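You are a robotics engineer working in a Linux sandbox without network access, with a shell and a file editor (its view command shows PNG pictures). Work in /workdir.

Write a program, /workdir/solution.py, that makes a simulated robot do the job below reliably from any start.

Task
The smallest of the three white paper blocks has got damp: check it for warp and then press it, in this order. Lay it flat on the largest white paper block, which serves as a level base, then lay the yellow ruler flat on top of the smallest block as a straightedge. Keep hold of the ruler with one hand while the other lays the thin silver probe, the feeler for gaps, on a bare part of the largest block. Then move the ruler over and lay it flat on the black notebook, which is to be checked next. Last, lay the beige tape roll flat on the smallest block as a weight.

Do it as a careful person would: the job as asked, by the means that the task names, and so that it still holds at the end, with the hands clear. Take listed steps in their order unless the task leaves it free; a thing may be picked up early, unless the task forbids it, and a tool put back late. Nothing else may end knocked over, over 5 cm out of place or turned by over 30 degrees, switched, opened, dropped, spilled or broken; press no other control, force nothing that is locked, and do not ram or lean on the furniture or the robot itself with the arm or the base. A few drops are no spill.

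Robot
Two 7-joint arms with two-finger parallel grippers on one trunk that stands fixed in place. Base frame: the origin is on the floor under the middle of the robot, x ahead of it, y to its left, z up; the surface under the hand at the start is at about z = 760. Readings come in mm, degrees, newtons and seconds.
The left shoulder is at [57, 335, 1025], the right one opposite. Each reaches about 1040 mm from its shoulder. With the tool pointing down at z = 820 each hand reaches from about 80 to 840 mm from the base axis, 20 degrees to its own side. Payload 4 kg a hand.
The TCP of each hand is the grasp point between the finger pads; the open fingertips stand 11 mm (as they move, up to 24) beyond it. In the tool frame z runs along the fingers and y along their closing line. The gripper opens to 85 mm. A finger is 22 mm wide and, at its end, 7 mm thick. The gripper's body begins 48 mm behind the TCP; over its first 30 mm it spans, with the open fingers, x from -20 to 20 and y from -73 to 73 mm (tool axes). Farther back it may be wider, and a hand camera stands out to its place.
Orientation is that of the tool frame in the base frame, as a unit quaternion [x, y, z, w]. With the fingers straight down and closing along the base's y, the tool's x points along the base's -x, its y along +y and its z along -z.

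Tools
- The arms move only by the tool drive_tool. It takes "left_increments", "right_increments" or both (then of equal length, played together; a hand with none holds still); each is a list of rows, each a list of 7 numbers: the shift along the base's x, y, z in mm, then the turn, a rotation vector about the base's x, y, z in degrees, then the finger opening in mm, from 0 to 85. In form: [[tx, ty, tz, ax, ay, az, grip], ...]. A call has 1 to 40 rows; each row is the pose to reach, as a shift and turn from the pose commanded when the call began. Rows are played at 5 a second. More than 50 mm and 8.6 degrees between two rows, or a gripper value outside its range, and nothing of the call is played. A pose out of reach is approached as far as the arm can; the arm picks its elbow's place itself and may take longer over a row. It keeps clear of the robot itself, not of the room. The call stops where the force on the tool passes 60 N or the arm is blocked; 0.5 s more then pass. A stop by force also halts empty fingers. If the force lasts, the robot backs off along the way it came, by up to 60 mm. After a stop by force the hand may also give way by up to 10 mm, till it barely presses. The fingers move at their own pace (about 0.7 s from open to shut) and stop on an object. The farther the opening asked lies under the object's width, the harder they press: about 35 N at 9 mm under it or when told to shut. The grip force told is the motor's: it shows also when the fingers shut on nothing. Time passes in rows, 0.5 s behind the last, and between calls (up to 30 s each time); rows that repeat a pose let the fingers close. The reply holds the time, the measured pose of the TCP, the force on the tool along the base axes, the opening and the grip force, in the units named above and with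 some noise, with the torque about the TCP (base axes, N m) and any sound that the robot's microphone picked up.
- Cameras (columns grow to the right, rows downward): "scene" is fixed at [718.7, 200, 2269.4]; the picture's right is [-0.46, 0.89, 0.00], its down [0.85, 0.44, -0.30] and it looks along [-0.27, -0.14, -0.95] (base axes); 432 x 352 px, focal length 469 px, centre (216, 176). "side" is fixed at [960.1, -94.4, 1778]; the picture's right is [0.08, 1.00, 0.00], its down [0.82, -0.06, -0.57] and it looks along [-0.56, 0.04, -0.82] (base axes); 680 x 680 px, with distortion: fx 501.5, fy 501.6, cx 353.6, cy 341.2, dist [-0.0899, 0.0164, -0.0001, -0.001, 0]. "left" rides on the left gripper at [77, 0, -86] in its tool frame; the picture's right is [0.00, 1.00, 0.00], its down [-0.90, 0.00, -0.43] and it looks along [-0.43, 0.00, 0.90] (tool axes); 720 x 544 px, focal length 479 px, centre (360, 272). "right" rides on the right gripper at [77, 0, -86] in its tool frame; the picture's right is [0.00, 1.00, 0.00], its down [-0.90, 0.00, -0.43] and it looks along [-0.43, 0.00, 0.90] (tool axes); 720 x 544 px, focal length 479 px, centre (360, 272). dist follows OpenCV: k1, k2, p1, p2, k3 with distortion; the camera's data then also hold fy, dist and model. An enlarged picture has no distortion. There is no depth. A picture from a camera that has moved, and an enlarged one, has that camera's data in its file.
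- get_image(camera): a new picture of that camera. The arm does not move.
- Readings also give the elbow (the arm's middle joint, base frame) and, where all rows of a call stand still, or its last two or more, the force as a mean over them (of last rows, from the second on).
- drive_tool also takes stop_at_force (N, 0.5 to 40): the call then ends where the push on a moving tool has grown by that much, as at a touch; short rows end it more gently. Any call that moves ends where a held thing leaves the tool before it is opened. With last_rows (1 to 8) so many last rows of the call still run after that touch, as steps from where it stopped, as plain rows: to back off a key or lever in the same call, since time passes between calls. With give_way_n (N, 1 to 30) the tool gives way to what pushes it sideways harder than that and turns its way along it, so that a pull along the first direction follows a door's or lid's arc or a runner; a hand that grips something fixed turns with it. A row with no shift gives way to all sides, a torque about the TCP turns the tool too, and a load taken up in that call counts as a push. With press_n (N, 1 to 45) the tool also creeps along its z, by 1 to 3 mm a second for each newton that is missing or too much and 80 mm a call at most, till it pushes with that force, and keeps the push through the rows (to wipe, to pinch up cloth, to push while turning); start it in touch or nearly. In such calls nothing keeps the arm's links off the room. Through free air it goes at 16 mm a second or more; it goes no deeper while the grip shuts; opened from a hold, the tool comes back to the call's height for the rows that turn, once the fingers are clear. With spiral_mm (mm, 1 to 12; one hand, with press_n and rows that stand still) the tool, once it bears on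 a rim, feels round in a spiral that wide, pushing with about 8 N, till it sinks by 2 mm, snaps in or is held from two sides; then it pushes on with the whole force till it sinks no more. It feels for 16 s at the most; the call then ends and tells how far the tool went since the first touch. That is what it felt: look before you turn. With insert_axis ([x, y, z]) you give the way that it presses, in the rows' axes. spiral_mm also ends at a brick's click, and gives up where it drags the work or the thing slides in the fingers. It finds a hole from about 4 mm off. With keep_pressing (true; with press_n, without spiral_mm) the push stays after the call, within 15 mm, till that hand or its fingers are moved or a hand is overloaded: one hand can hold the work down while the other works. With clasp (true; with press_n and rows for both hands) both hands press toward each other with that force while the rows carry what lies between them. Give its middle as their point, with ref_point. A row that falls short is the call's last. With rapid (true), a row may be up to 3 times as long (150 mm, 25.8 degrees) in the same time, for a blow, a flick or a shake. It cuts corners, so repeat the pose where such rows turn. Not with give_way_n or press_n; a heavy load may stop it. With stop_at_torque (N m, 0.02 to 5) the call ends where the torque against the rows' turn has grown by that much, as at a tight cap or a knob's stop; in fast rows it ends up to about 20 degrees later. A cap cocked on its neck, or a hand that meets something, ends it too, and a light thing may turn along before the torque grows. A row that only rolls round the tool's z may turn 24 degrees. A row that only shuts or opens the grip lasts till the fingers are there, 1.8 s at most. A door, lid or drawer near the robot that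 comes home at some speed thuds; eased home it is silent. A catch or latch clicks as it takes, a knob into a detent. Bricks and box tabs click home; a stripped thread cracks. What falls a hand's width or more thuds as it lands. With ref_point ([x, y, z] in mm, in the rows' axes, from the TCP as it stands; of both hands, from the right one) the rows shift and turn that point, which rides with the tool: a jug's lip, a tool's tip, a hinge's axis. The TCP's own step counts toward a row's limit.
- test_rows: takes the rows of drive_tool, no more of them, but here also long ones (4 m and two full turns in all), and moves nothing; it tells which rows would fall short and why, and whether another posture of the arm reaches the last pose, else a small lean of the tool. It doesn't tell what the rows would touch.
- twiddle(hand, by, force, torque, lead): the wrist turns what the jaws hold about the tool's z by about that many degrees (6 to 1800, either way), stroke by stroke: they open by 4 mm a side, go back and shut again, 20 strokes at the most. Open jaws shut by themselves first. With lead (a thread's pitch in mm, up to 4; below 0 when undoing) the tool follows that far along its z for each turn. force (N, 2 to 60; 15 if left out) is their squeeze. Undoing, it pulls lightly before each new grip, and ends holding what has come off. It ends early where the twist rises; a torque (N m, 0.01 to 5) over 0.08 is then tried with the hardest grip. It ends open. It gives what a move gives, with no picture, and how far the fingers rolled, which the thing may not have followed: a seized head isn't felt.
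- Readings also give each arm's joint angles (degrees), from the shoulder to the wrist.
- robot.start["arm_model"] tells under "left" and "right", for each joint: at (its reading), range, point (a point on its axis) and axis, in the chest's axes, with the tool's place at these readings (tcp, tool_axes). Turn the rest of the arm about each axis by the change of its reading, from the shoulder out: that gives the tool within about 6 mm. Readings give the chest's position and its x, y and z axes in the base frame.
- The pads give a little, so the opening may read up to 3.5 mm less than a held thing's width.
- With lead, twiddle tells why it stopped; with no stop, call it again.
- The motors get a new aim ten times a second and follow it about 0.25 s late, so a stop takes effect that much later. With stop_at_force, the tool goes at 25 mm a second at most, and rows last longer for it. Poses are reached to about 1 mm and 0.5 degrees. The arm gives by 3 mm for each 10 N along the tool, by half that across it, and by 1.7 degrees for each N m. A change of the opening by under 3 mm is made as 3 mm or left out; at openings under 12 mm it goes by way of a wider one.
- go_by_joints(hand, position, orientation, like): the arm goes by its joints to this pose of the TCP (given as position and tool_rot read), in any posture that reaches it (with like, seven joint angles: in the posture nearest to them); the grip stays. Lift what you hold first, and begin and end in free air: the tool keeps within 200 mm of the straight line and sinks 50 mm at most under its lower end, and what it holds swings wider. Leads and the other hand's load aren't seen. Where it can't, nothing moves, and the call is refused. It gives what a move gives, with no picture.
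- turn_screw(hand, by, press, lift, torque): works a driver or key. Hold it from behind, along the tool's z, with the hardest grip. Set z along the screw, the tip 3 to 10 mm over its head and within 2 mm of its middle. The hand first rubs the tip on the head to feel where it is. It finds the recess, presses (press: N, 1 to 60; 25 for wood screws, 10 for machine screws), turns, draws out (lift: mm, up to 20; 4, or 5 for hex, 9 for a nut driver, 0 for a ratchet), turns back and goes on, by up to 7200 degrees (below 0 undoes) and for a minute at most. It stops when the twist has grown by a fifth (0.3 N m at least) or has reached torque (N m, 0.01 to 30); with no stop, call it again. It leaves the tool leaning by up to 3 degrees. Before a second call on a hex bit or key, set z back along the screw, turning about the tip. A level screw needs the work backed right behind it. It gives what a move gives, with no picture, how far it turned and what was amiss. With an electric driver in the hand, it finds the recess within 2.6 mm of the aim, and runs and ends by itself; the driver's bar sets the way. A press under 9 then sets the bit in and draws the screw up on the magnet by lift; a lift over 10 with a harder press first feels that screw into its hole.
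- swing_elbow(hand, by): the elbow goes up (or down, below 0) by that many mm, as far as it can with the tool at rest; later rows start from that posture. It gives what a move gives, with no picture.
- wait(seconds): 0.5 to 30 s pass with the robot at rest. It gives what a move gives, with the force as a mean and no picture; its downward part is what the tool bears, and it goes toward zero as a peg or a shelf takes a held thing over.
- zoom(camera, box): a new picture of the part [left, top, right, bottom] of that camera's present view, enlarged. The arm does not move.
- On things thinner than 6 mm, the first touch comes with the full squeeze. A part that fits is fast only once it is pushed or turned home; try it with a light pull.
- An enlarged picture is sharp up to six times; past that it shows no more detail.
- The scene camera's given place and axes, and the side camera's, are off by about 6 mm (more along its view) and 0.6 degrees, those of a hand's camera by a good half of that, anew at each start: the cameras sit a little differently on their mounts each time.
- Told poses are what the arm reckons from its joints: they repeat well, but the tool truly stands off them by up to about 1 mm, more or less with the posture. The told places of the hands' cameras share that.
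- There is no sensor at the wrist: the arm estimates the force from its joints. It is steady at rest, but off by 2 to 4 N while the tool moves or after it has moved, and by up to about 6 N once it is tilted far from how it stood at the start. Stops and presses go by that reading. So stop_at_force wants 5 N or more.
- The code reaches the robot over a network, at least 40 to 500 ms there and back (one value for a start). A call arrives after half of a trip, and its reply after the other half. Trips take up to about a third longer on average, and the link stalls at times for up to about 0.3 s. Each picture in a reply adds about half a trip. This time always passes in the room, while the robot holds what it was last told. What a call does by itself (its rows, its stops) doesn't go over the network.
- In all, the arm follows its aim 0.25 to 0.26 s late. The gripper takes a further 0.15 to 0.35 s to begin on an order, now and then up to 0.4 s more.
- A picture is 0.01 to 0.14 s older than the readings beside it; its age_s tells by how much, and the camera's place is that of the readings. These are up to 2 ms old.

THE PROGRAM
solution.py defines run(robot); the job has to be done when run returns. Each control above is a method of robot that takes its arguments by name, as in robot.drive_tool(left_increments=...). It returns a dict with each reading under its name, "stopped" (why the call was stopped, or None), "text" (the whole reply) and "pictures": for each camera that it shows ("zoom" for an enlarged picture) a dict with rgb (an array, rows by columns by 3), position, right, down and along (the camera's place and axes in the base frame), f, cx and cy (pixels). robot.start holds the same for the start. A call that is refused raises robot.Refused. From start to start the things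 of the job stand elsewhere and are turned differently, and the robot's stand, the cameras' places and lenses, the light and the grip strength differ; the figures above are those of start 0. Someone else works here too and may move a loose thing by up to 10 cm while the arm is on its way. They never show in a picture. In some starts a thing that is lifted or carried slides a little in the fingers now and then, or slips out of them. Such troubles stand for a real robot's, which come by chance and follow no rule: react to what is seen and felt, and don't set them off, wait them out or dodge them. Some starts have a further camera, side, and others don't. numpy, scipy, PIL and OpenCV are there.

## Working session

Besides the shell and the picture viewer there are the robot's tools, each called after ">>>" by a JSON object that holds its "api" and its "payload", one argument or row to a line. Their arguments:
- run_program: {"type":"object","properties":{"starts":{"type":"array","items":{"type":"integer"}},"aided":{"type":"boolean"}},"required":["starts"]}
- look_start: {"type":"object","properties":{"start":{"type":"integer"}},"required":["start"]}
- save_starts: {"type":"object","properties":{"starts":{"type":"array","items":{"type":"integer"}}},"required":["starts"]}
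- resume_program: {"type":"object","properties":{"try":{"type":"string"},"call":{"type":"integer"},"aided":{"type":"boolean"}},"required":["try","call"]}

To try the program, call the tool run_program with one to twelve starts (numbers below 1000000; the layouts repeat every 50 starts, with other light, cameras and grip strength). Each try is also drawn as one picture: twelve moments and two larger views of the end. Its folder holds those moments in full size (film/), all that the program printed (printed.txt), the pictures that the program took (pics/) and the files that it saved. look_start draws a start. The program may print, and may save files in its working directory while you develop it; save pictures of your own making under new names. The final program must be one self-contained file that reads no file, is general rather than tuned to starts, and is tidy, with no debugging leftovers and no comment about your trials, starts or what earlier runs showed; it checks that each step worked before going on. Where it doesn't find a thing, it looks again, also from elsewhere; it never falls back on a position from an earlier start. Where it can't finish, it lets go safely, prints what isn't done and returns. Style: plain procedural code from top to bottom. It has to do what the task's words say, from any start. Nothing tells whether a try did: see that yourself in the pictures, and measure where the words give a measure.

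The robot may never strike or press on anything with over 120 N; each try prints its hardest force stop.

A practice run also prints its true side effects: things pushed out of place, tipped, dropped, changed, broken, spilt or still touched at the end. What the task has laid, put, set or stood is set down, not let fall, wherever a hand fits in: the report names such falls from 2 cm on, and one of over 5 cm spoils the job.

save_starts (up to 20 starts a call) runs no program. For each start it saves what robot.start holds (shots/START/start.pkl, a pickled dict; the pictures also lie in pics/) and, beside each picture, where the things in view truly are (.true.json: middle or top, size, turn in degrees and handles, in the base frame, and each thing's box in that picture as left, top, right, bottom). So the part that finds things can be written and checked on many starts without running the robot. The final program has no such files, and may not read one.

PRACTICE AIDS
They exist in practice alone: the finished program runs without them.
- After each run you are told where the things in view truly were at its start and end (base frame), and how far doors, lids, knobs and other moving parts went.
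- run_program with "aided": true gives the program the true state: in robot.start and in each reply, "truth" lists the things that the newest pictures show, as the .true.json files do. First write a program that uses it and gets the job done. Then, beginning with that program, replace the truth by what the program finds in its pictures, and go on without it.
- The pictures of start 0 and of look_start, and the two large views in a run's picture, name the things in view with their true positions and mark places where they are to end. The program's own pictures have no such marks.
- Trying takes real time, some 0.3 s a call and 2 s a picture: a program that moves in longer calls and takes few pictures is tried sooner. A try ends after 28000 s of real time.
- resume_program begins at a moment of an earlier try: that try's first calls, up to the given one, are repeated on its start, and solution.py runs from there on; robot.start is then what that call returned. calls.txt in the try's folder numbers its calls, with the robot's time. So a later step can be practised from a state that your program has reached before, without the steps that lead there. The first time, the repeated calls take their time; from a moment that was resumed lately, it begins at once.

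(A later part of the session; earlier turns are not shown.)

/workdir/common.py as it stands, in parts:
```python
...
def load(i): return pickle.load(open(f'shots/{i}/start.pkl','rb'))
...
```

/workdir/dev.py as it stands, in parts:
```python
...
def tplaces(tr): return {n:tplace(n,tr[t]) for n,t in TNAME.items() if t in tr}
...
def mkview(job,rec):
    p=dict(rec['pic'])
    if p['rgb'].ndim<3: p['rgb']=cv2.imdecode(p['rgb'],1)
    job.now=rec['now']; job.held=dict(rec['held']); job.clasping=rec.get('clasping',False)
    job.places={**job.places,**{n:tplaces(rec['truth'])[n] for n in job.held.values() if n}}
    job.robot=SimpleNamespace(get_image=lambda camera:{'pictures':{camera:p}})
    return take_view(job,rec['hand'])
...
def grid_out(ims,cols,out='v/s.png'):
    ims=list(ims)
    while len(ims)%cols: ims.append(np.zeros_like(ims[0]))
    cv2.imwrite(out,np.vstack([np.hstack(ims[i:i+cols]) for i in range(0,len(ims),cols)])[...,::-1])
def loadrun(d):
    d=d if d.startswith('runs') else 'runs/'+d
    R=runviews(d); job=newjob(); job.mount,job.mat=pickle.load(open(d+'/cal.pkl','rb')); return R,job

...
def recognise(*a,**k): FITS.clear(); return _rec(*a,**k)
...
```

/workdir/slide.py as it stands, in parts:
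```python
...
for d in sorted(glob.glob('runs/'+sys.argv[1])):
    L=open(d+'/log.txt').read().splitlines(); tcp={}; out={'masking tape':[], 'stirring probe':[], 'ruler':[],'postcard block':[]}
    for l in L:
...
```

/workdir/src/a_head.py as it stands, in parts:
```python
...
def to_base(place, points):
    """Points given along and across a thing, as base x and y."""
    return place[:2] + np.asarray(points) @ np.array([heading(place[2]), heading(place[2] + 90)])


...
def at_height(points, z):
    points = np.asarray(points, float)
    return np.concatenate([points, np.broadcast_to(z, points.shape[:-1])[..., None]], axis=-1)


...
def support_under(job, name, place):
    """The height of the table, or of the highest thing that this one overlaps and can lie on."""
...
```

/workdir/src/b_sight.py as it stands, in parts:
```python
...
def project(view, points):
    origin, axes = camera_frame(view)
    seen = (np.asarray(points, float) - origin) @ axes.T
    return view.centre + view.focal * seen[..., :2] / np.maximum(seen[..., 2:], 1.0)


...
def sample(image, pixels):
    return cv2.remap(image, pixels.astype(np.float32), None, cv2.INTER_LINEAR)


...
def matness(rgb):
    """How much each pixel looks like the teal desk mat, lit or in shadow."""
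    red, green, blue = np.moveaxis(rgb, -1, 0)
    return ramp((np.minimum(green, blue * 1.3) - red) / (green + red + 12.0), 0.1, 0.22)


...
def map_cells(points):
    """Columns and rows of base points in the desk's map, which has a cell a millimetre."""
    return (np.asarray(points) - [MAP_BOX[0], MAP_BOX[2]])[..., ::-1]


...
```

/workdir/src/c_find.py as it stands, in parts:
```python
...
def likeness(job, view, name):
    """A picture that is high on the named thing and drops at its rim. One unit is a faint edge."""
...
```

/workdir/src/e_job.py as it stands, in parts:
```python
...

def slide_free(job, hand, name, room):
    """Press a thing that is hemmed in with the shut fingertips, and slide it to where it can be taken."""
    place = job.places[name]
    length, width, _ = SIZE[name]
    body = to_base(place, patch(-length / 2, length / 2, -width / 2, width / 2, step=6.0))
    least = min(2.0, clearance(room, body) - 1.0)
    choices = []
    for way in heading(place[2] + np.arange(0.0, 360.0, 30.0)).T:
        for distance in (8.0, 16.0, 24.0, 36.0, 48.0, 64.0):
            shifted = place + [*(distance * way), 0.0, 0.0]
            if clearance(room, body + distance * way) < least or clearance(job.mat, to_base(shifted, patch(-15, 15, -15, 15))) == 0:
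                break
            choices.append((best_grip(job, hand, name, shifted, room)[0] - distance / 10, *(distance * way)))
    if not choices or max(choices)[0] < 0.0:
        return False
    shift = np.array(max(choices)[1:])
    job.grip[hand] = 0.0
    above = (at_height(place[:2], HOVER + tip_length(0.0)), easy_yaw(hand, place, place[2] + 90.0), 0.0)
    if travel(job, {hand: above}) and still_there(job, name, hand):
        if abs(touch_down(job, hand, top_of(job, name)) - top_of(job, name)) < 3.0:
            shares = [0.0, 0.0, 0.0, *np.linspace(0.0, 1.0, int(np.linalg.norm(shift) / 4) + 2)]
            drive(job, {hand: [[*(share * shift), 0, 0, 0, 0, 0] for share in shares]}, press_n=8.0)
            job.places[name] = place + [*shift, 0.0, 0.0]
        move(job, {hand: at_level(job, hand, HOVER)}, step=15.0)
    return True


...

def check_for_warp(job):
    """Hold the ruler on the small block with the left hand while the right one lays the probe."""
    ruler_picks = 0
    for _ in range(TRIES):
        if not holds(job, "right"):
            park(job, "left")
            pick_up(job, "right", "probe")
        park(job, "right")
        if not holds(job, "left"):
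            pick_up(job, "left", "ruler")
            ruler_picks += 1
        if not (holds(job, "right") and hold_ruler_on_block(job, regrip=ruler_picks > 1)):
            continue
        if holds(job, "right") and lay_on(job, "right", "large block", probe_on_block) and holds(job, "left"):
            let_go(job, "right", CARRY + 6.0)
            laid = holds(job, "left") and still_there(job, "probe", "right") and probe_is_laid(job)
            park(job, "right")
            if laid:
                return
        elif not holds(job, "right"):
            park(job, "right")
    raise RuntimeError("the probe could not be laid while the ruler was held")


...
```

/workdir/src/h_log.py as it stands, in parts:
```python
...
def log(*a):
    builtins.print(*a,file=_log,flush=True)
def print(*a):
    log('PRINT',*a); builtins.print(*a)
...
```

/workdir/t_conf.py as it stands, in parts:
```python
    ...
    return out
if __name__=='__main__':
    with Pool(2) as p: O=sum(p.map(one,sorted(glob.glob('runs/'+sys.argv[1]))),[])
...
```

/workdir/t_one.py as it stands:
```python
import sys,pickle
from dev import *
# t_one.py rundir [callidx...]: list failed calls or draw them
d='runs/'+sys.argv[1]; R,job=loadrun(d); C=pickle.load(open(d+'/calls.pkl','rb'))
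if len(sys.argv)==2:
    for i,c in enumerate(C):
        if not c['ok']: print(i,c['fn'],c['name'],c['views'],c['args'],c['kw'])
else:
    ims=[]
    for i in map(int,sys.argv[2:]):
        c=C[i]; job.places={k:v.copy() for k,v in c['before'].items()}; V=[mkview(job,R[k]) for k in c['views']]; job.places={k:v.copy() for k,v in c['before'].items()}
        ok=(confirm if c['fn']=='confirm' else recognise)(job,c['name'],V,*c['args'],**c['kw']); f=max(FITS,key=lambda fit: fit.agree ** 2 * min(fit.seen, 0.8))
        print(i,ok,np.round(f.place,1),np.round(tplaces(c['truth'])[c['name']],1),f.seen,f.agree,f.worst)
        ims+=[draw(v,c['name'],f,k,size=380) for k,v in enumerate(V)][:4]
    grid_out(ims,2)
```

```bash
cd /workdir && cat > summ.py <<'EOF'
import sys,glob,re,os
# summ.py '<glob>' [maxlines]: notable lines only
ds=sorted(glob.glob('runs/'+sys.argv[1])); mx=int(sys.argv[2]) if len(sys.argv)>2 else 12
for d in ds:
    if not os.path.exists(d+'/log.txt'): print('==',d,'no log'); continue
    L=open(d+'/log.txt').read().splitlines(); print('==',d,len(L)); n=0
    for i,l in enumerate(L):
        bad=any(k in l for k in ('PRINT',' False','slide_free','give_up','short','sound','thud')) or ('stopped' in l and not l.rstrip().endswith('touch'))
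        if l.strip().startswith('->') and 'slide' not in l or 'left the tool' in l: bad=False
        m=re.search(r'free (-?[\d.]+)',l)
        if m and float(m.group(1))<4: bad=True
        m=re.search(r'ERR \[(.*?)\]',l)
        if m:
            e=[abs(float(x)) for x in m.group(1).split(',')]
            if max(e[:2])>float(os.environ.get('TOL',5)) or e[2]>3 or e[3]>3: bad=True
        if bad and 'PRINT Done' not in l:
            n+=1
            if n<=mx: print('  ',i+1,re.sub(r' cpu [\d.]+| pin \d|\.0\b','',l.strip())[:170])
    if n>mx: print('   ...',n-mx,'more')
EOF
python3 summ.py '014_*' 14; grep -v "^    view" runs/014_start59/log.txt | cut -c1-200 | sed -n '67,135p' | grep -v "^try_pinch\|^lay_on\|->"
```

```text
== runs/014_start51 229
   83 PRINT The fingers met something beside the ruler.
   186 PRINT The tape is not in the right hand.
== runs/014_start54 186
== runs/014_start57 186
   148 confirm probe True [318.1, 54.2, -102, 770] ERR [5.3, -2.5, -2, 0.6] seen 1.00 agree 0.90 worst 0.50 at [318, 54, -102, 770]
== runs/014_start58 282
   18 recognise ruler True [615.6, 299.7, 89.9, 760] ERR [5.6, -0.3, -0.1, 0.4] seen 0.93 agree 0.97 worst 0.85 at [616, 300, 90, 760]
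   21 grip small block mid [0. 0.] turn 0 open None free 3
   26 confirm small block False [541.9, -319.8, 98.8, 760] ERR [-0.1, 0.2, -0.2, 0] seen 1.00 agree 0.64 worst 0.51 at [545, -319, 102, 760]
   34 grip small block mid [0. 0.] turn 0 open None free 2
   141 PRINT The ruler is not in the left hand.
   147 confirm ruler False [502.9, 79.2, 26.3, 770] ERR [-0.1, 35.2, 12.3, -8.6] seen 1.00 agree 0.00 worst 0.00 at [503, 79, 26, 770]
   166 PRINT The ruler is not in the left hand.
   173 slide_free left ruler
   174 88 t159.6 slide_free |l [502.1, 63.5, 848.3] y87 F[1.1, 0.5, 1.1] g0 j46
   180 92 t167.3 slide_free |l [502.5, 80.1, 790] y87 F[1.8, 1.6, 0.6] g0 j45
   182 93 t168.7 slide_free |l [502.5, 79.3, 849.2] y88 F[1.7, 0, -1.2] g0 j47
   183 -> slide_free True
   188 slide_free left ruler
   189 96 t177.2 slide_free |l [505.6, 78.6, 848.9] y86 F[1, -1.9, 0] g0 j48
   ... 7 more
== runs/014_start59 339
   18 recognise tape False None ERR None seen 1.00 agree 0.23 worst 0.06 at [664, 612, 0, 760]
   22 recognise tape False None ERR None seen 0.71 agree 0.22 worst 0.04 at [845, 486, 0, 760]
   25 recognise tape False None ERR None seen 0.63 agree 0.24 worst 0.00 at [682, 485, 0, 760]
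   26 recognise tape False None ERR None seen 0.73 agree 0.20 worst 0.06 at [845, 482, 0, 760]
   29 recognise tape False None ERR None seen 0.12 agree 0.69 worst 0.85 at [484, 498, 0, 772]
   30 recognise tape False None ERR None seen 0.72 agree 0.21 worst 0.05 at [845, 483, 0, 760]
   33 recognise tape False None ERR None seen 0.63 agree 0.26 worst 0.03 at [843, 490, 0, 760]
   34 recognise tape False None ERR None seen 0.76 agree 0.23 worst 0.06 at [845, 484, 0, 760]
   110 confirm ruler False [492.8, 279.9, 174.1, 760] ERR [-10.2, 77.9, 2.1, 0.4] seen 0.18 agree 0.00 worst 0.00 at [493, 280, 174, 760]
   116 recognise ruler False [492.8, 279.9, 174.1, 760] ERR [-10.2, 77.9, 2.1, 0.4] seen 0.99 agree 0.92 worst 0.00 at [501, 203, 172, 760]
   193 confirm probe False [365.7, 54.4, -92.4, 770] ERR [2.9, -1.6, -0.4, 0.6] seen 1.00 agree 0.76 worst 0.00 at [367, 54, -95, 770]
   197 recognise probe True [458.4, 55.3, 267.6, 770] ERR [95.7, -0.6, -0.4, 0.6] seen 1.00 agree 0.90 worst 0.85 at [458, 55, 268, 770]
   200 slide_free right probe
   201 109 t188.6 slide_free |r [458.2, 56.5, 848.5] y-2 F[0.6, 2.1, -0.4] g0 j103
   ... 31 more
== runs/014_start60 220
   133 PRINT The ruler is not in the left hand.
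== runs/014_start61 244
   27 confirm small block False [439, -207.3, 175.3, 760] ERR [-46, 51.7, 2.3, 0] seen 0.88 agree 0.41 worst 0.04 at [438, -208, 177, 760]
   87 slide_free left ruler
   88 46 t92.5 slide_free |l [560.9, 348.9, 848.2] y-0 F[-1.2, -1.1, 0.5] g0 j148
   93 50 t101.3 slide_free |l [584.9, 349.1, 786.5] y-0 F[-1.8, -0.1, 7.4] g0 j147
   95 51 t102.9 slide_free |l [584.3, 349.3, 844.5] y-0 F[2.6, -2.2, -0.5] g0 j150
   96 -> slide_free True
   162 confirm notebook False [461.8, 358.8, 87.5, 760] ERR [3.8, -1.2, -0.5, 0] seen 0.15 agree 0.78 worst 0.55 at [464, 359, 87, 760]
   169 recognise notebook False [461.8, 358.8, 87.5, 760] ERR [3.8, -1.2, -0.5, 0] seen 0.08 agree 1.00 worst 1.00 at [409, 361, 87, 760]
   173 recognise notebook True [445.9, 358.8, 87.5, 760] ERR [-12.1, -1.2, -0.5, 0] seen 0.23 agree 0.97 worst 0.93 at [446, 359, 88, 760]
   177 confirm notebook False [445.9, 358.8, 87.5, 760] ERR [-12.1, -1.2, -0.5, 0] seen 0.30 agree 0.55 worst 0.22 at [451, 359, 90, 760]
== runs/014_start62 187
== runs/014_start63 499
   71 PRINT The probe is not in the right hand.
   85 PRINT The ruler is not in the left hand.
   113 confirm probe True [508.8, -438.9, -93.6, 760] ERR [-3.8, -45.9, 0.4, 0.6] seen 0.50 agree 0.82 worst 0.00 at [509, -439, -94, 760]
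   117 confirm probe True [508.4, -438.9, -93.7, 760] ERR [-4.2, -45.9, 0.3, 0.6] seen 0.25 agree 0.71 worst 0.00 at [508, -439, -94, 760]
   128 PRINT The ruler is not in the left hand.
   136 confirm ruler False [409.3, 110.9, 8.7, 780] ERR [-10.7, -34.1, -5.3, 7.4] seen 0.46 agree 0.13 worst 0.00 at [408, 123, 13, 780]
   142 recognise ruler True [420.1, 145.7, 14.1, 780] ERR [0.1, 0.7, 0.1, 7.4] seen 1.00 agree 0.94 worst 0.00 at [420, 146, 14, 780]
   147 confirm ruler True [420.2, 145.2, 13.7, 780] ERR [0.2, 0.2, -0.3, 7.4] seen 0.57 agree 0.98 worst 0.97 at [420, 145, 14, 780]
   166 PRINT The ruler is not in the left hand.
   217 confirm probe False [358, -93.4, -4.4, 770] ERR [45.9, -3.4, 0.6, 0.6] seen 0.34 agree 0.77 worst 0.00 at [358, -96, -5, 770]
   222 PRINT The ruler is not in the left hand.
   228 confirm probe False [358, -93.4, -4.4, 770] ERR [45.9, -3.4, 0.6, 0.6] seen 0.43 agree 0.65 worst 0.00 at [358, -94, -6, 770]
   234 recognise probe False [358, -93.4, -4.4, 770] ERR [45.9, -3.4, 0.6, 0.6] seen 1.00 agree 0.73 worst 0.00 at [329, -91, 355, 770]
   237 recognise probe True [341.4, -92.3, 355.2, 770] ERR [29.3, -2.2, 0.2, 0.6] seen 1.00 agree 0.76 worst 0.70 at [341, -92, 355, 770]
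   ... 14 more
== runs/014_start64 183
    55 t101.4 shut_on |r [487.5, -361.2, 783.8] y4 F[0.1, 0.7, 3.5] g18.8 j143 
    56 t103.1 set_grip |r [487.7, -361.3, 783.8] y4 F[1.3, -0.4, 3.3] g6.0 j143 
    57 t104.7 try_pinch |r [488.4, -361.0, 819.0] y4 F[0.4, 0.0, 0.5] g6.0 j146 
        >> stirring probe [511.0, -359.0, 799.0] 4.0 tilt 0
    58 t106.4 park |r [378.0, -400.8, 819.5] y4 F[1.5, 0.4, 0.6] g6.0 j147 
        >> stirring probe [400.0, -399.0, 800.0] 4.0 tilt 0
pick_up left ruler
   grip ruler mid [0. 0.] turn 0.0 open 46.0 free 26.2
    59 t108.7 try_pinch |l [492.9, 281.5, 846.2] y-6 F[0.1, 0.2, -1.1] g46.0 j140 
   confirm ruler True [492.8, 279.9, 174.1, 760.0] ERR [-2.2, -0.1, 0.1, 0.4] cpu 0.0 seen 0.67 agree 1.00 worst 1.00 pin 0 at [493.0, 280.0, 174.0, 760.0]
    61 t110.1 try_pinch |l [492.9, 279.9, 817.9] y-6 F[0.2, -1.2, -0.5] g46.0 j138 
        >> ruler [499.0, 235.0, 761.0] 172.0 tilt 0
    62 t113.8 touch_down |l [492.8, 280.4, 781.5] y-6 F[-0.5, -0.7, -1.1] g46.0 j135 stopped in row 15 (left hand): touch
        >> ruler [503.0, 202.0, 761.0] 172.0 tilt 0
   confirm ruler False [492.8, 279.9, 174.1, 760.0] ERR [-10.2, 77.9, 2.1, 0.4] cpu 0.0 seen 0.18 agree 0.00 worst 0.00 pin 0 at [493.0, 280.0, 174.0, 760.0]
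    64 t115.8 pick_up |l [492.7, 279.7, 846.3] y-6 F[-0.8, -0.5, -1.2] g46.0 j141 
find left ruler
    65 t117.6 find |l [441.4, 278.0, 1103.5] y3 F[-2.9, -0.5, -1.4] g84.8 j149 
   recognise ruler False [492.8, 279.9, 174.1, 760.0] ERR [-10.2, 77.9, 2.1, 0.4] cpu 0.7 seen 0.99 agree 0.92 worst 0.00 pin 1 at [501.0, 203.0, 172.0, 760.0]
    67 t121.6 find |l [486.3, 228.0, 1103.7] y83 F[-0.2, -1.4, -1.9] g84.8 j70 
   recognise ruler True [500.6, 203.5, 171.9, 760.0] ERR [-2.4, 1.5, -0.1, 0.4] cpu 0.7 seen 1.00 agree 1.00 worst 0.98 pin 1 at [501.0, 204.0, 172.0, 760.0]
   grip ruler mid [0. 0.] turn 0.0 open 46.0 free 49.8
    69 t126.3 try_pinch |l [499.7, 203.4, 846.6] y-8 F[-1.0, -1.7, -0.5] g46.0 j133 
   confirm ruler True [499.7, 201.7, 172.0, 760.0] ERR [-3.3, -0.3, 0.0, 0.4] cpu 0.0 seen 0.71 agree 1.00 worst 1.00 pin 0 at [500.0, 202.0, 172.0, 760.0]
    71 t127.7 try_pinch |l [499.9, 201.5, 817.5] y-8 F[0.7, -0.8, -0.4] g46.0 j130 
    72 t131.4 touch_down |l [500.3, 201.9, 781.4] y-8 F[1.6, -1.6, 0.4] g46.0 j128 stopped in row 15 (left hand): touch
   confirm ruler True [499.7, 201.6, 172.0, 760.0] ERR [-3.3, -0.4, 0.0, 0.4] cpu 0.0 seen 0.18 agree 1.00 worst 1.00 pin 0 at [500.0, 202.0, 172.0, 760.0]
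    74 t132.6 shut_on |l [500.3, 201.9, 781.3] y-8 F[1.4, -1.5, 1.6] g46.0 j128 
    75 t134.7 set_grip |l [500.6, 201.9, 783.0] y-8 F[0.6, -2.2, 3.9] g34.0 j128 
    76 t136.3 try_pinch |l [500.1, 202.2, 816.1] y-8 F[-0.1, -1.3, -3.0] g34.0 j130 
        >> ruler [502.0, 202.0, 795.0] 172.0 tilt 0
    77 t139.8 lay_on |l [513.7, 28.2, 818.6] y88 F[-1.2, -0.9, -0.8] g34.0 j39 
        >> ruler [514.0, 29.0, 797.0] -92.0 tilt 0
   confirm small block True [507.0, 28.4, 87.5, 770.0] ERR [-0.0, -0.6, 0.5, 0.0] cpu 0.0 seen 0.34 agree 1.00 worst 1.00 pin 1 at [507.0, 28.0, 88.0, 770.0]
    79 t141.0 lay_on |l [512.9, 29.5, 818.4] y88 F[-0.7, -1.5, -1.2] g34.0 j39 
    80 t143.2 touch_down |l [512.6, 29.4, 803.0] y88 F[0.8, -0.9, 1.3] g34.0 j39 stopped in row 8 (left hand): touch
        >> ruler [514.0, 30.0, 782.0] -92.0 tilt 0
   confirm small block True [506.9, 28.4, 87.5, 770.0] ERR [-0.1, -0.6, 0.5, 0.0] cpu 0.0 seen 0.32 agree 1.00 worst 1.00 pin 1 at [507.0, 28.0, 88.0, 770.0]
    82 t144.3 hold_ruler_on_block |l [512.8, 29.4, 802.7] y88 F[0.1, -0.4, 5.3] g34.0 j39 
    83 t148.8 lay_on |r [358.9, 54.8, 819.5] y-92 F[0.5, 0.5, -0.7] g6.4 j7 
        >> stirring probe [362.0, 33.0, 800.0] -92.0 tilt 10
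   confirm large block True [460.6, 28.3, 178.0, 760.0] ERR [-0.4, -0.7, 1.0, 0.0] cpu 0.0 seen 0.20 agree 1.00 worst 1.00 pin 1 at [461.0, 28.0, 178.0, 760.0]
    85 t150.0 lay_on |r [360.2, 54.9, 819.9] y-92 F[0.6, -0.2, -0.7] g6.0 j8 
    86 t152.9 touch_down |r [359.9, 55.4, 794.7] y-92 F[-0.4, 0.3, 0.8] g6.0 j6 stopped in row 11 (right hand): touch
        >> stirring probe [362.0, 34.0, 775.0] -92.0 tilt 10
   confirm large block True [460.3, 28.4, 178.0, 760.0] ERR [-0.7, -0.6, 1.0, 0.0] cpu 0.0 seen 0.16 agree 1.00 worst 1.00 pin 1 at [460.0, 28.0, 178.0, 760.0]
    88 t154.6 set_grip |r [360.1, 55.3, 795.6] y-92 F[1.5, 0.6, 2.6] g18.0 j6 
        >> stirring probe [362.0, 34.0, 773.0] -92.0 tilt 30
    89 t155.9 let_go |r [360.3, 54.7, 824.8] y-92 F[0.9, 0.4, -0.3] g18.0 j8 
   confirm probe True [365.7, 54.4, -92.4, 770.0] ERR [2.9, -1.6, -0.4, 0.6] cpu 0.1 seen 0.36 agree 1.00 worst 1.00 pin 0 at [366.0, 54.0, -92.0, 770.0]
    91 t158.8 park |r [400.7, -201.5, 844.2] y-92 F[-0.4, -0.1, 0.3] g18.0 j48 
    92 t161.1 park |r [439.5, -460.2, 980.8] y-45 F[1.1, 0.1, 0.8] g18.0 j128 
move_onto left ruler notebook
    93 t162.1 lay_on |l [512.5, 29.0, 818.6] y88 F[-0.8, -0.8, -2.1] g34.0 j39 
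        >> ruler [514.0, 30.0, 797.0] -92.0 tilt 0
    94 t166.4 lay_on |l [422.0, 461.2, 818.9] y81 F[-0.8, -1.8, -0.4] g34.0 j90 
        >> ruler [423.0, 463.0, 798.0] -99.0 tilt 0
        >> ruler [422.0, 464.0, 797.0] -100.0 tilt 0
   confirm notebook True [422.5, 460.4, 81.0, 760.0] ERR [3.5, 1.4, -0.0, 0.0] cpu 0.0 seen 0.29 agree 1.00 worst 1.00 pin 0 at [423.0, 460.0, 81.0, 760.0]
```

```bash
cd /workdir && for s in 58 59 61 63; do echo == $s; python3 t_one.py 014_start$s | cut -c1-90| head -14; done; python3 - <<'EOF'
import pickle,cv2,numpy as np
from dev import *
R,job=loadrun('014_start59'); V=[mkview(job,R[i]) for i in range(6)]
m=cv2.resize(job.mat*255,None,fx=0.3,fy=0.3); print(job.mat.shape, job.mat[tuple(np.round(map_cells([516,-516])).astype(int)[::-1])])
ims=[cv2.resize(v.rgb,(480,363)).astype(np.uint8) for v in V[1::2]]+[cv2.resize((matness(v.rgb)*255).astype(np.uint8),(480,363))[...,None].repeat(3,2) for v in V[1::2]]
ims+=[cv2.resize(m,(480,363))[...,None].repeat(3,2), cv2.resize(np.clip(likeness(job,V[5],'tape')*10+128,0,255).astype(np.uint8),(480,363))[...,None].repeat(3,2)]
grid_out(ims,3)
EOF
```

```text
== 58
6 confirm small block [6, 7] () {}
23 confirm ruler [25] () {'least_seen': 0.3}
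37 confirm ruler [38] () {'least_seen': 0.3}
== 59
5 recognise tape [0, 1, 2, 3, 4, 5] () {}
6 recognise tape [6] (array([663.64857227, 611.73866369]),) {}
7 recognise tape [7] (array([663.64857227, 611.73866369]),) {}
8 recognise tape [6, 7] (array([663.64857227, 611.73866369]),) {}
9 recognise tape [8] (array([663.64857227, 611.73866369]),) {}
10 recognise tape [6, 7, 8] (array([663.64857227, 611.73866369]),) {}
11 recognise tape [9] (array([663.64857227, 611.73866369]),) {}
12 recognise tape [6, 7, 8, 9] (array([663.64857227, 611.73866369]),) {}
22 confirm ruler [26] () {}
23 recognise ruler [27] (array([492.83193519, 279.94246153]),) {}
38 confirm probe [39] () {'least_seen': 0.3}
== 61
6 confirm small block [6, 7] () {}
25 confirm notebook [28] () {}
26 recognise notebook [29] (array([461.84400469, 358.77052809]),) {'in_part': True}
28 confirm notebook [31] () {}
== 63
20 confirm ruler [22] () {}
31 confirm probe [33] () {}
32 confirm probe [34] () {}
33 recognise probe [35] (array([358.0050836, -93.4448456]),) {}
35 confirm probe [37] () {}
37 confirm probe [39] () {}
47 confirm probe [49] () {}
48 confirm probe [50] () {}
50 confirm probe [52] () {}
54 confirm ruler [56] () {}
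(700, 1640) 1
```

View /workdir/v/s.png

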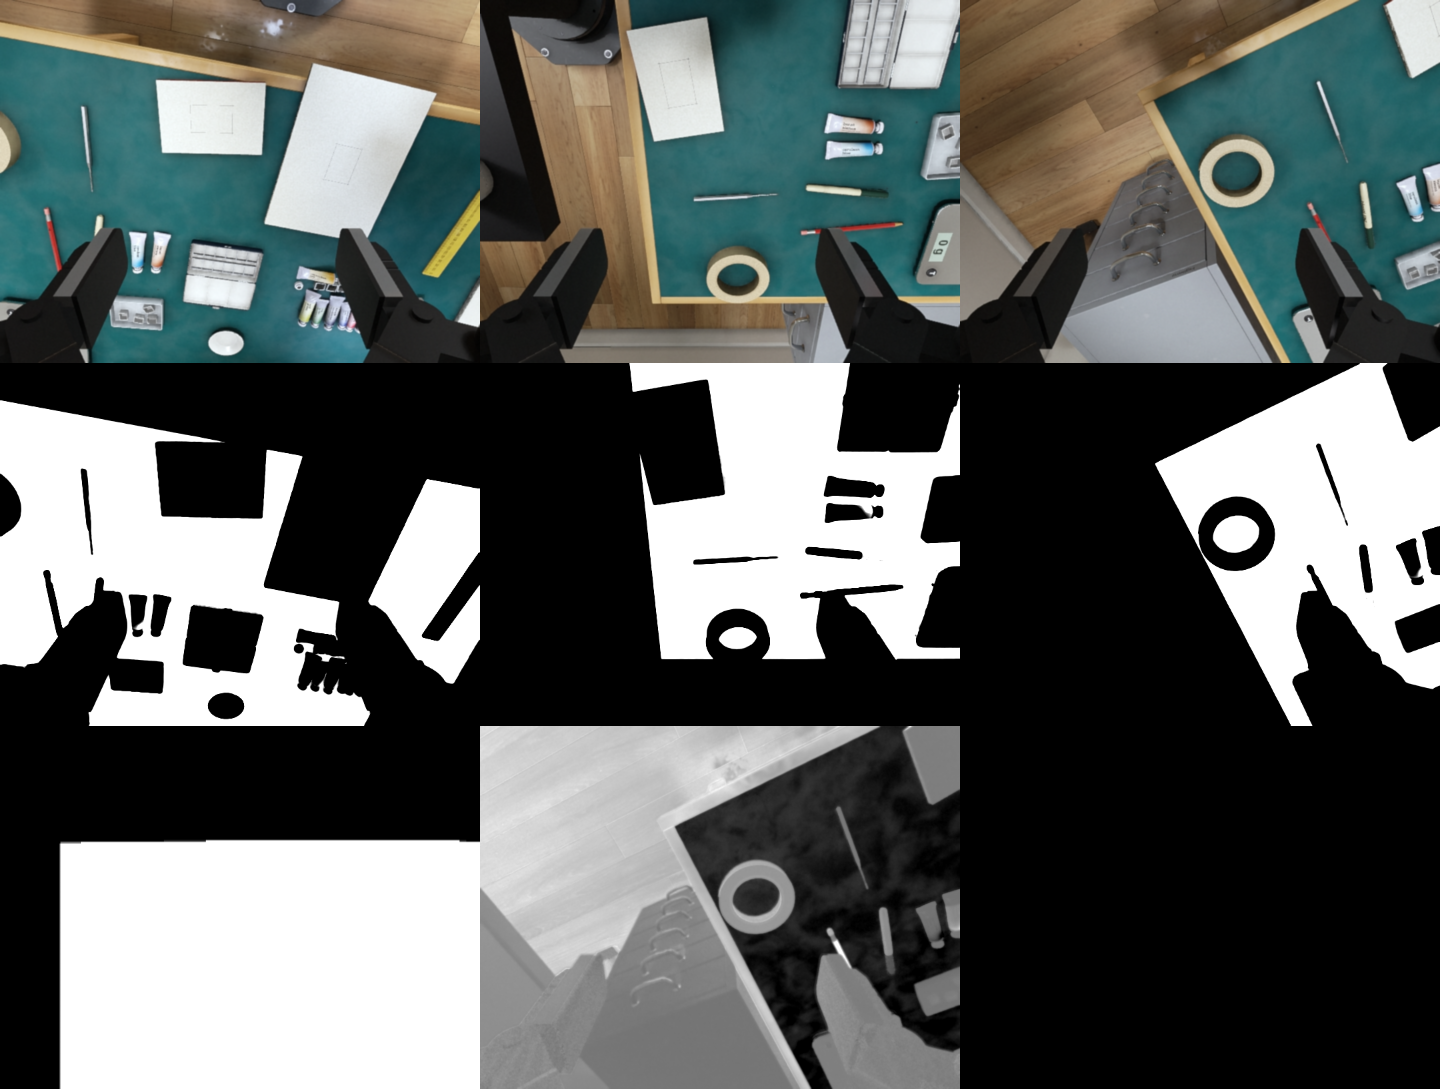

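```bash
cd /workdir && cat > t_cand.py <<'EOF'
import sys,pickle
from dev import *
d='runs/'+sys.argv[1]; R,job=loadrun(d); C=pickle.load(open(d+'/calls.pkl','rb')); c=C[int(sys.argv[2])]
job.places={k:v.copy() for k,v in c['before'].items()}; V=[mkview(job,R[k]) for k in c['views']]; job.places={k:v.copy() for k,v in c['before'].items()}
print(recognise(job,c['name'],V,*c['args'],**c['kw']),np.round(tplaces(c['truth'])[c['name']],1))
for f in FITS: print(np.round(f.place,1),f'{f.seen:.2f} {f.agree:.2f} {f.worst:.2f}',f.pinned)
EOF
python3 t_cand.py 014_start59 5; python3 t_cand.py 014_start59 39; python3 t_one.py 014_start59 38 39; cp v/s.png v/a.png; python3 t_one.py 014_start58 6; cp v/s.png v/b.png;  python3 t_one.py 014_start61 25 27; python3 -c "
import cv2,numpy as np
cv2.imwrite('v/s.png',np.vstack([cv2.imread('v/a.png'),cv2.imread('v/b.png'),cv2.imread('v/s.png')]))"
```

```text
True [ 516.  -516.   -33.   759.6]
[ 516.8 -497.4    0.   760. ] 1.00 0.19 0.00 True
[ 836.8 -267.9    0.   760. ] 0.86 0.12 0.00 False
[710.8 406.1   0.  760. ] 0.19 0.17 0.19 False
[710.1 783.8   0.  760. ] 1.00 0.15 0.00 True
[ 813.7 -539.5    0.   760. ] 0.54 0.21 0.00 False
[ 838.7 -539.3    0.   760. ] 0.53 0.19 0.00 False
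[ 711.8 -384.9    0.   760. ] 0.28 0.12 0.00 False
[ 516.9 -516.4    0.   760. ] 1.00 0.88 0.64 True
True [362.8  56.  -92.  769.6]
[458.4  55.3 267.6 770. ] 1.00 0.90 0.85 False
[454.5   5.5  86.3 770. ] 1.00 0.72 0.41 False
[459.1  71.4 267.5 770. ] 1.00 0.72 0.00 False
[453.6 -12.5  86.1 770. ] 1.00 0.59 0.00 False
[461.6  92.3 266.4 770. ] 1.00 0.55 0.00 False
[370.9  92.4 266.3 770. ] 1.00 0.48 0.00 False
[452.5 -33.5  85.9 770. ] 1.00 0.50 0.00 False
[458.8 113.4 269.2 770. ] 1.00 0.42 0.00 False
38 False [366.9  54.3 -94.8 770. ] [362.8  56.  -92.  769.6] 1.0 0.7584072303411398 0.0
39 True [458.4  55.3 267.6 770. ] [362.8  56.  -92.  769.6] 1.0 0.9007253073976177 0.8514185123470864
6 False [ 544.7 -319.3  101.6  760. ] [ 542. -320.  -81.  760.] 1.0 0.6355914712829795 0.5110243889122406
25 False [464.2 358.7  87.4 760. ] [458. 360.  88. 760.] 0.15492957746478872 0.7809341334550187 0.5506468447521423
27 True [445.9 358.8  87.5 760. ] [458. 360.  88. 760.] 0.2323943661971831 0.9671598796107168 0.9277807623025566
```

View /workdir/v/s.png

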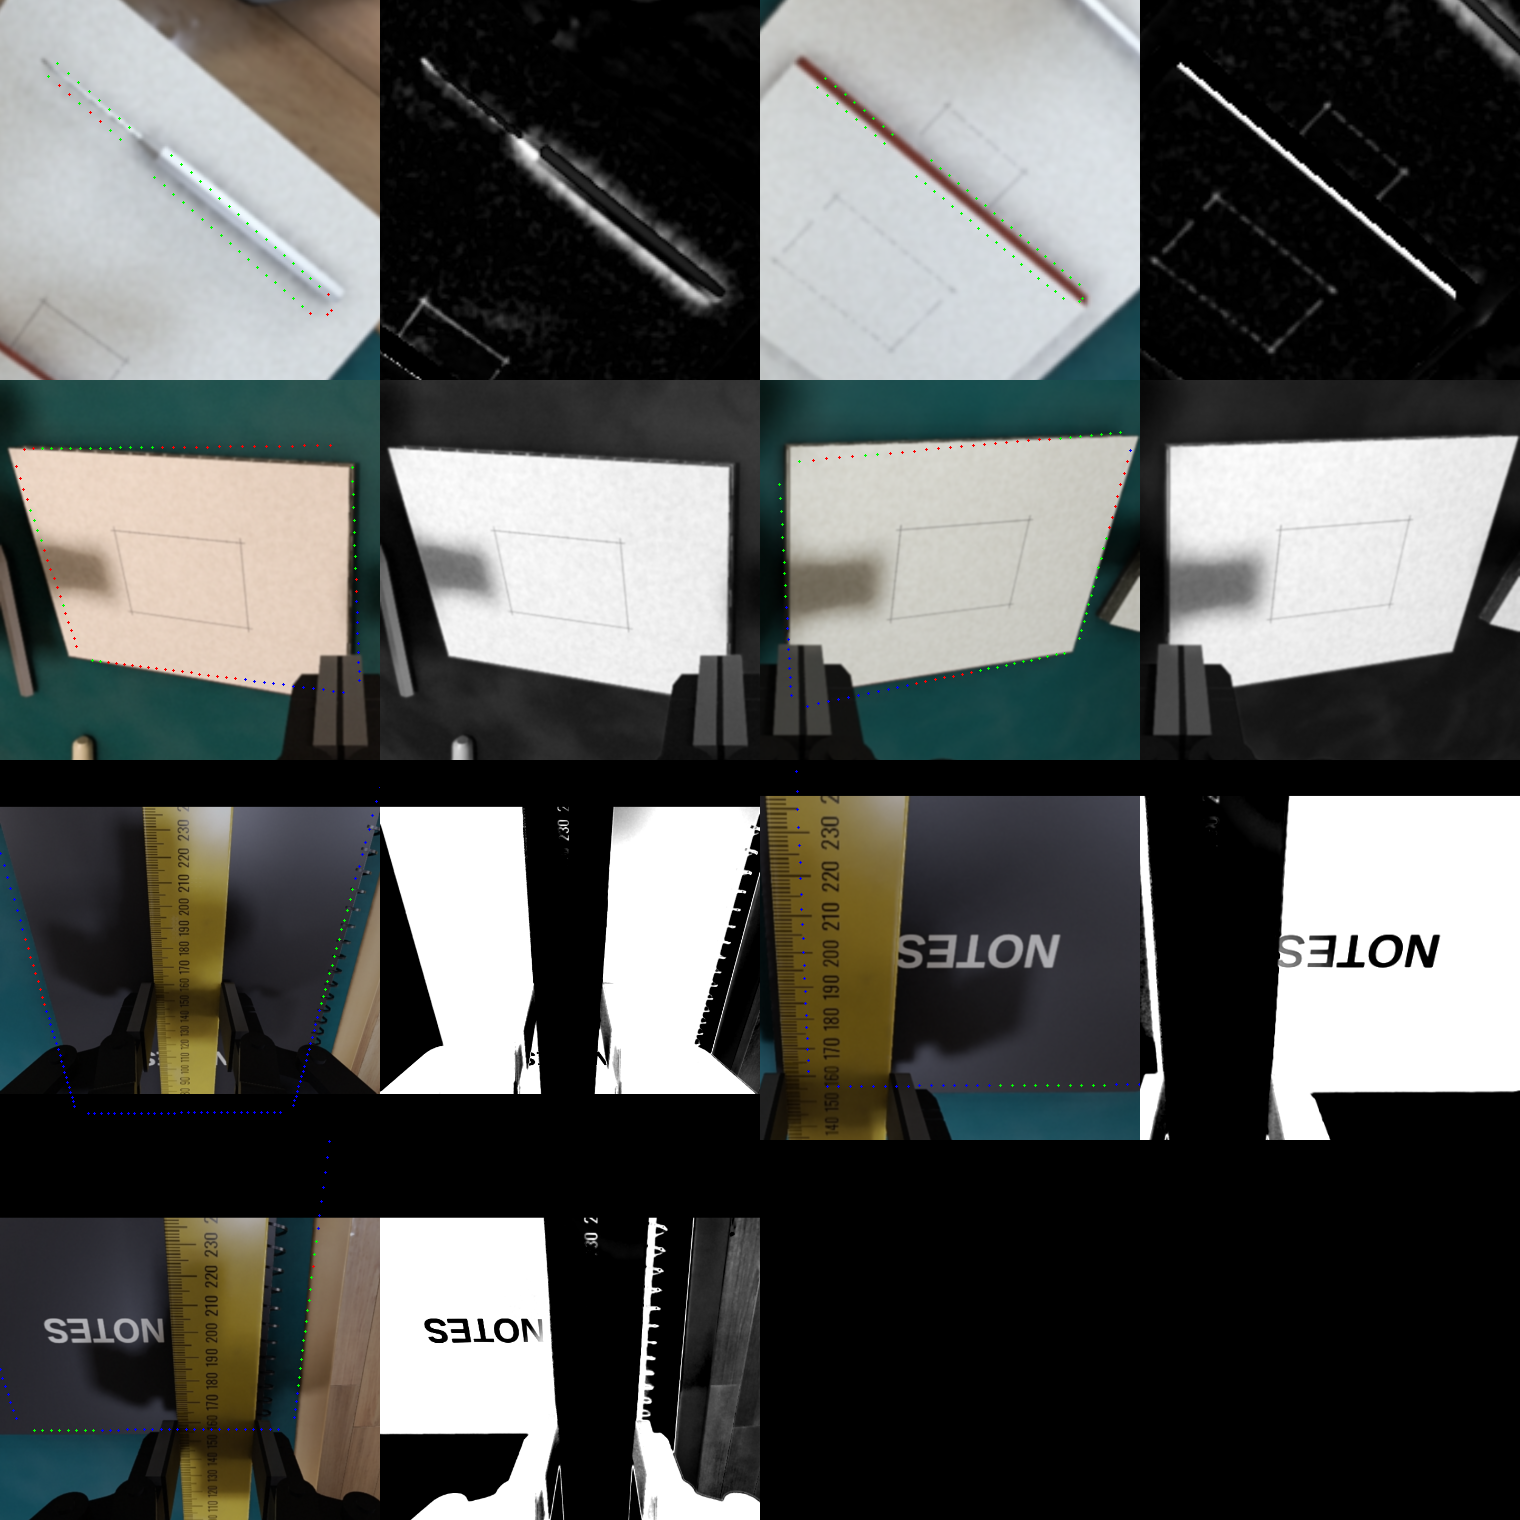

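```bash
cd /workdir && cat > t_pp.py <<'EOF'
import sys
from t_conf import *
def pcases(globs):
    for d in sorted(sum([glob.glob('runs/'+g) for g in globs],[])):
        if not os.path.exists(d+'/cal.pkl'): continue
        R,job=loadrun(d); n=0
        for i,r in enumerate(R):
            T=tplaces(r['truth'])
            if len(T)<6 or 'probe' in r['held'].values() or not 768<T['probe'][3]<772 or r['hand']!='right': continue
            if r['who'][-1]!='locate' and r['who'][-2]!='check_for_warp': continue
            job.places={k:x.copy() for k,x in T.items()}; v=mkview(job,r)
            for k in job.places:
                if k not in job.held.values(): job.places[k][3]=support_under(job,k,job.places[k])
            n+=1
            if n<=3: yield d[5:],i,job,v,r['who'][-1]
if __name__=='__main__':
    ims=[]
    for d,i,job,v,who in pcases(['011_*','014_*']):
        if who!='locate' or (ims and last==d): continue
        last=d; p=job.places['probe']; u,w=np.meshgrid(np.arange(-65,110,0.45),np.arange(-20,20,0.45))
        px=project(v,at_height(to_base(p,np.stack([u,w],-1)),p[3]+3))
        L=sample(likeness(job,v,'probe'),px)
        ims.append(np.hstack([sample(v.rgb,px),np.clip(L*42,0,255)[...,None].repeat(3,2)]).astype(np.uint8))
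    grid_out(ims,2)
EOF
ls runs/007_start1 runs/010_start2 | head -30; python3 t_pp.py
```

```text
runs/007_start1:
cal.pkl
calls.txt
film
film.png
log.txt
pics
printed.txt
solution.py
views.pkl

runs/010_start2:
cal.pkl
calls.pkl
calls.txt
film
film.png
log.txt
pics
printed.txt
solution.py
views.pkl
```

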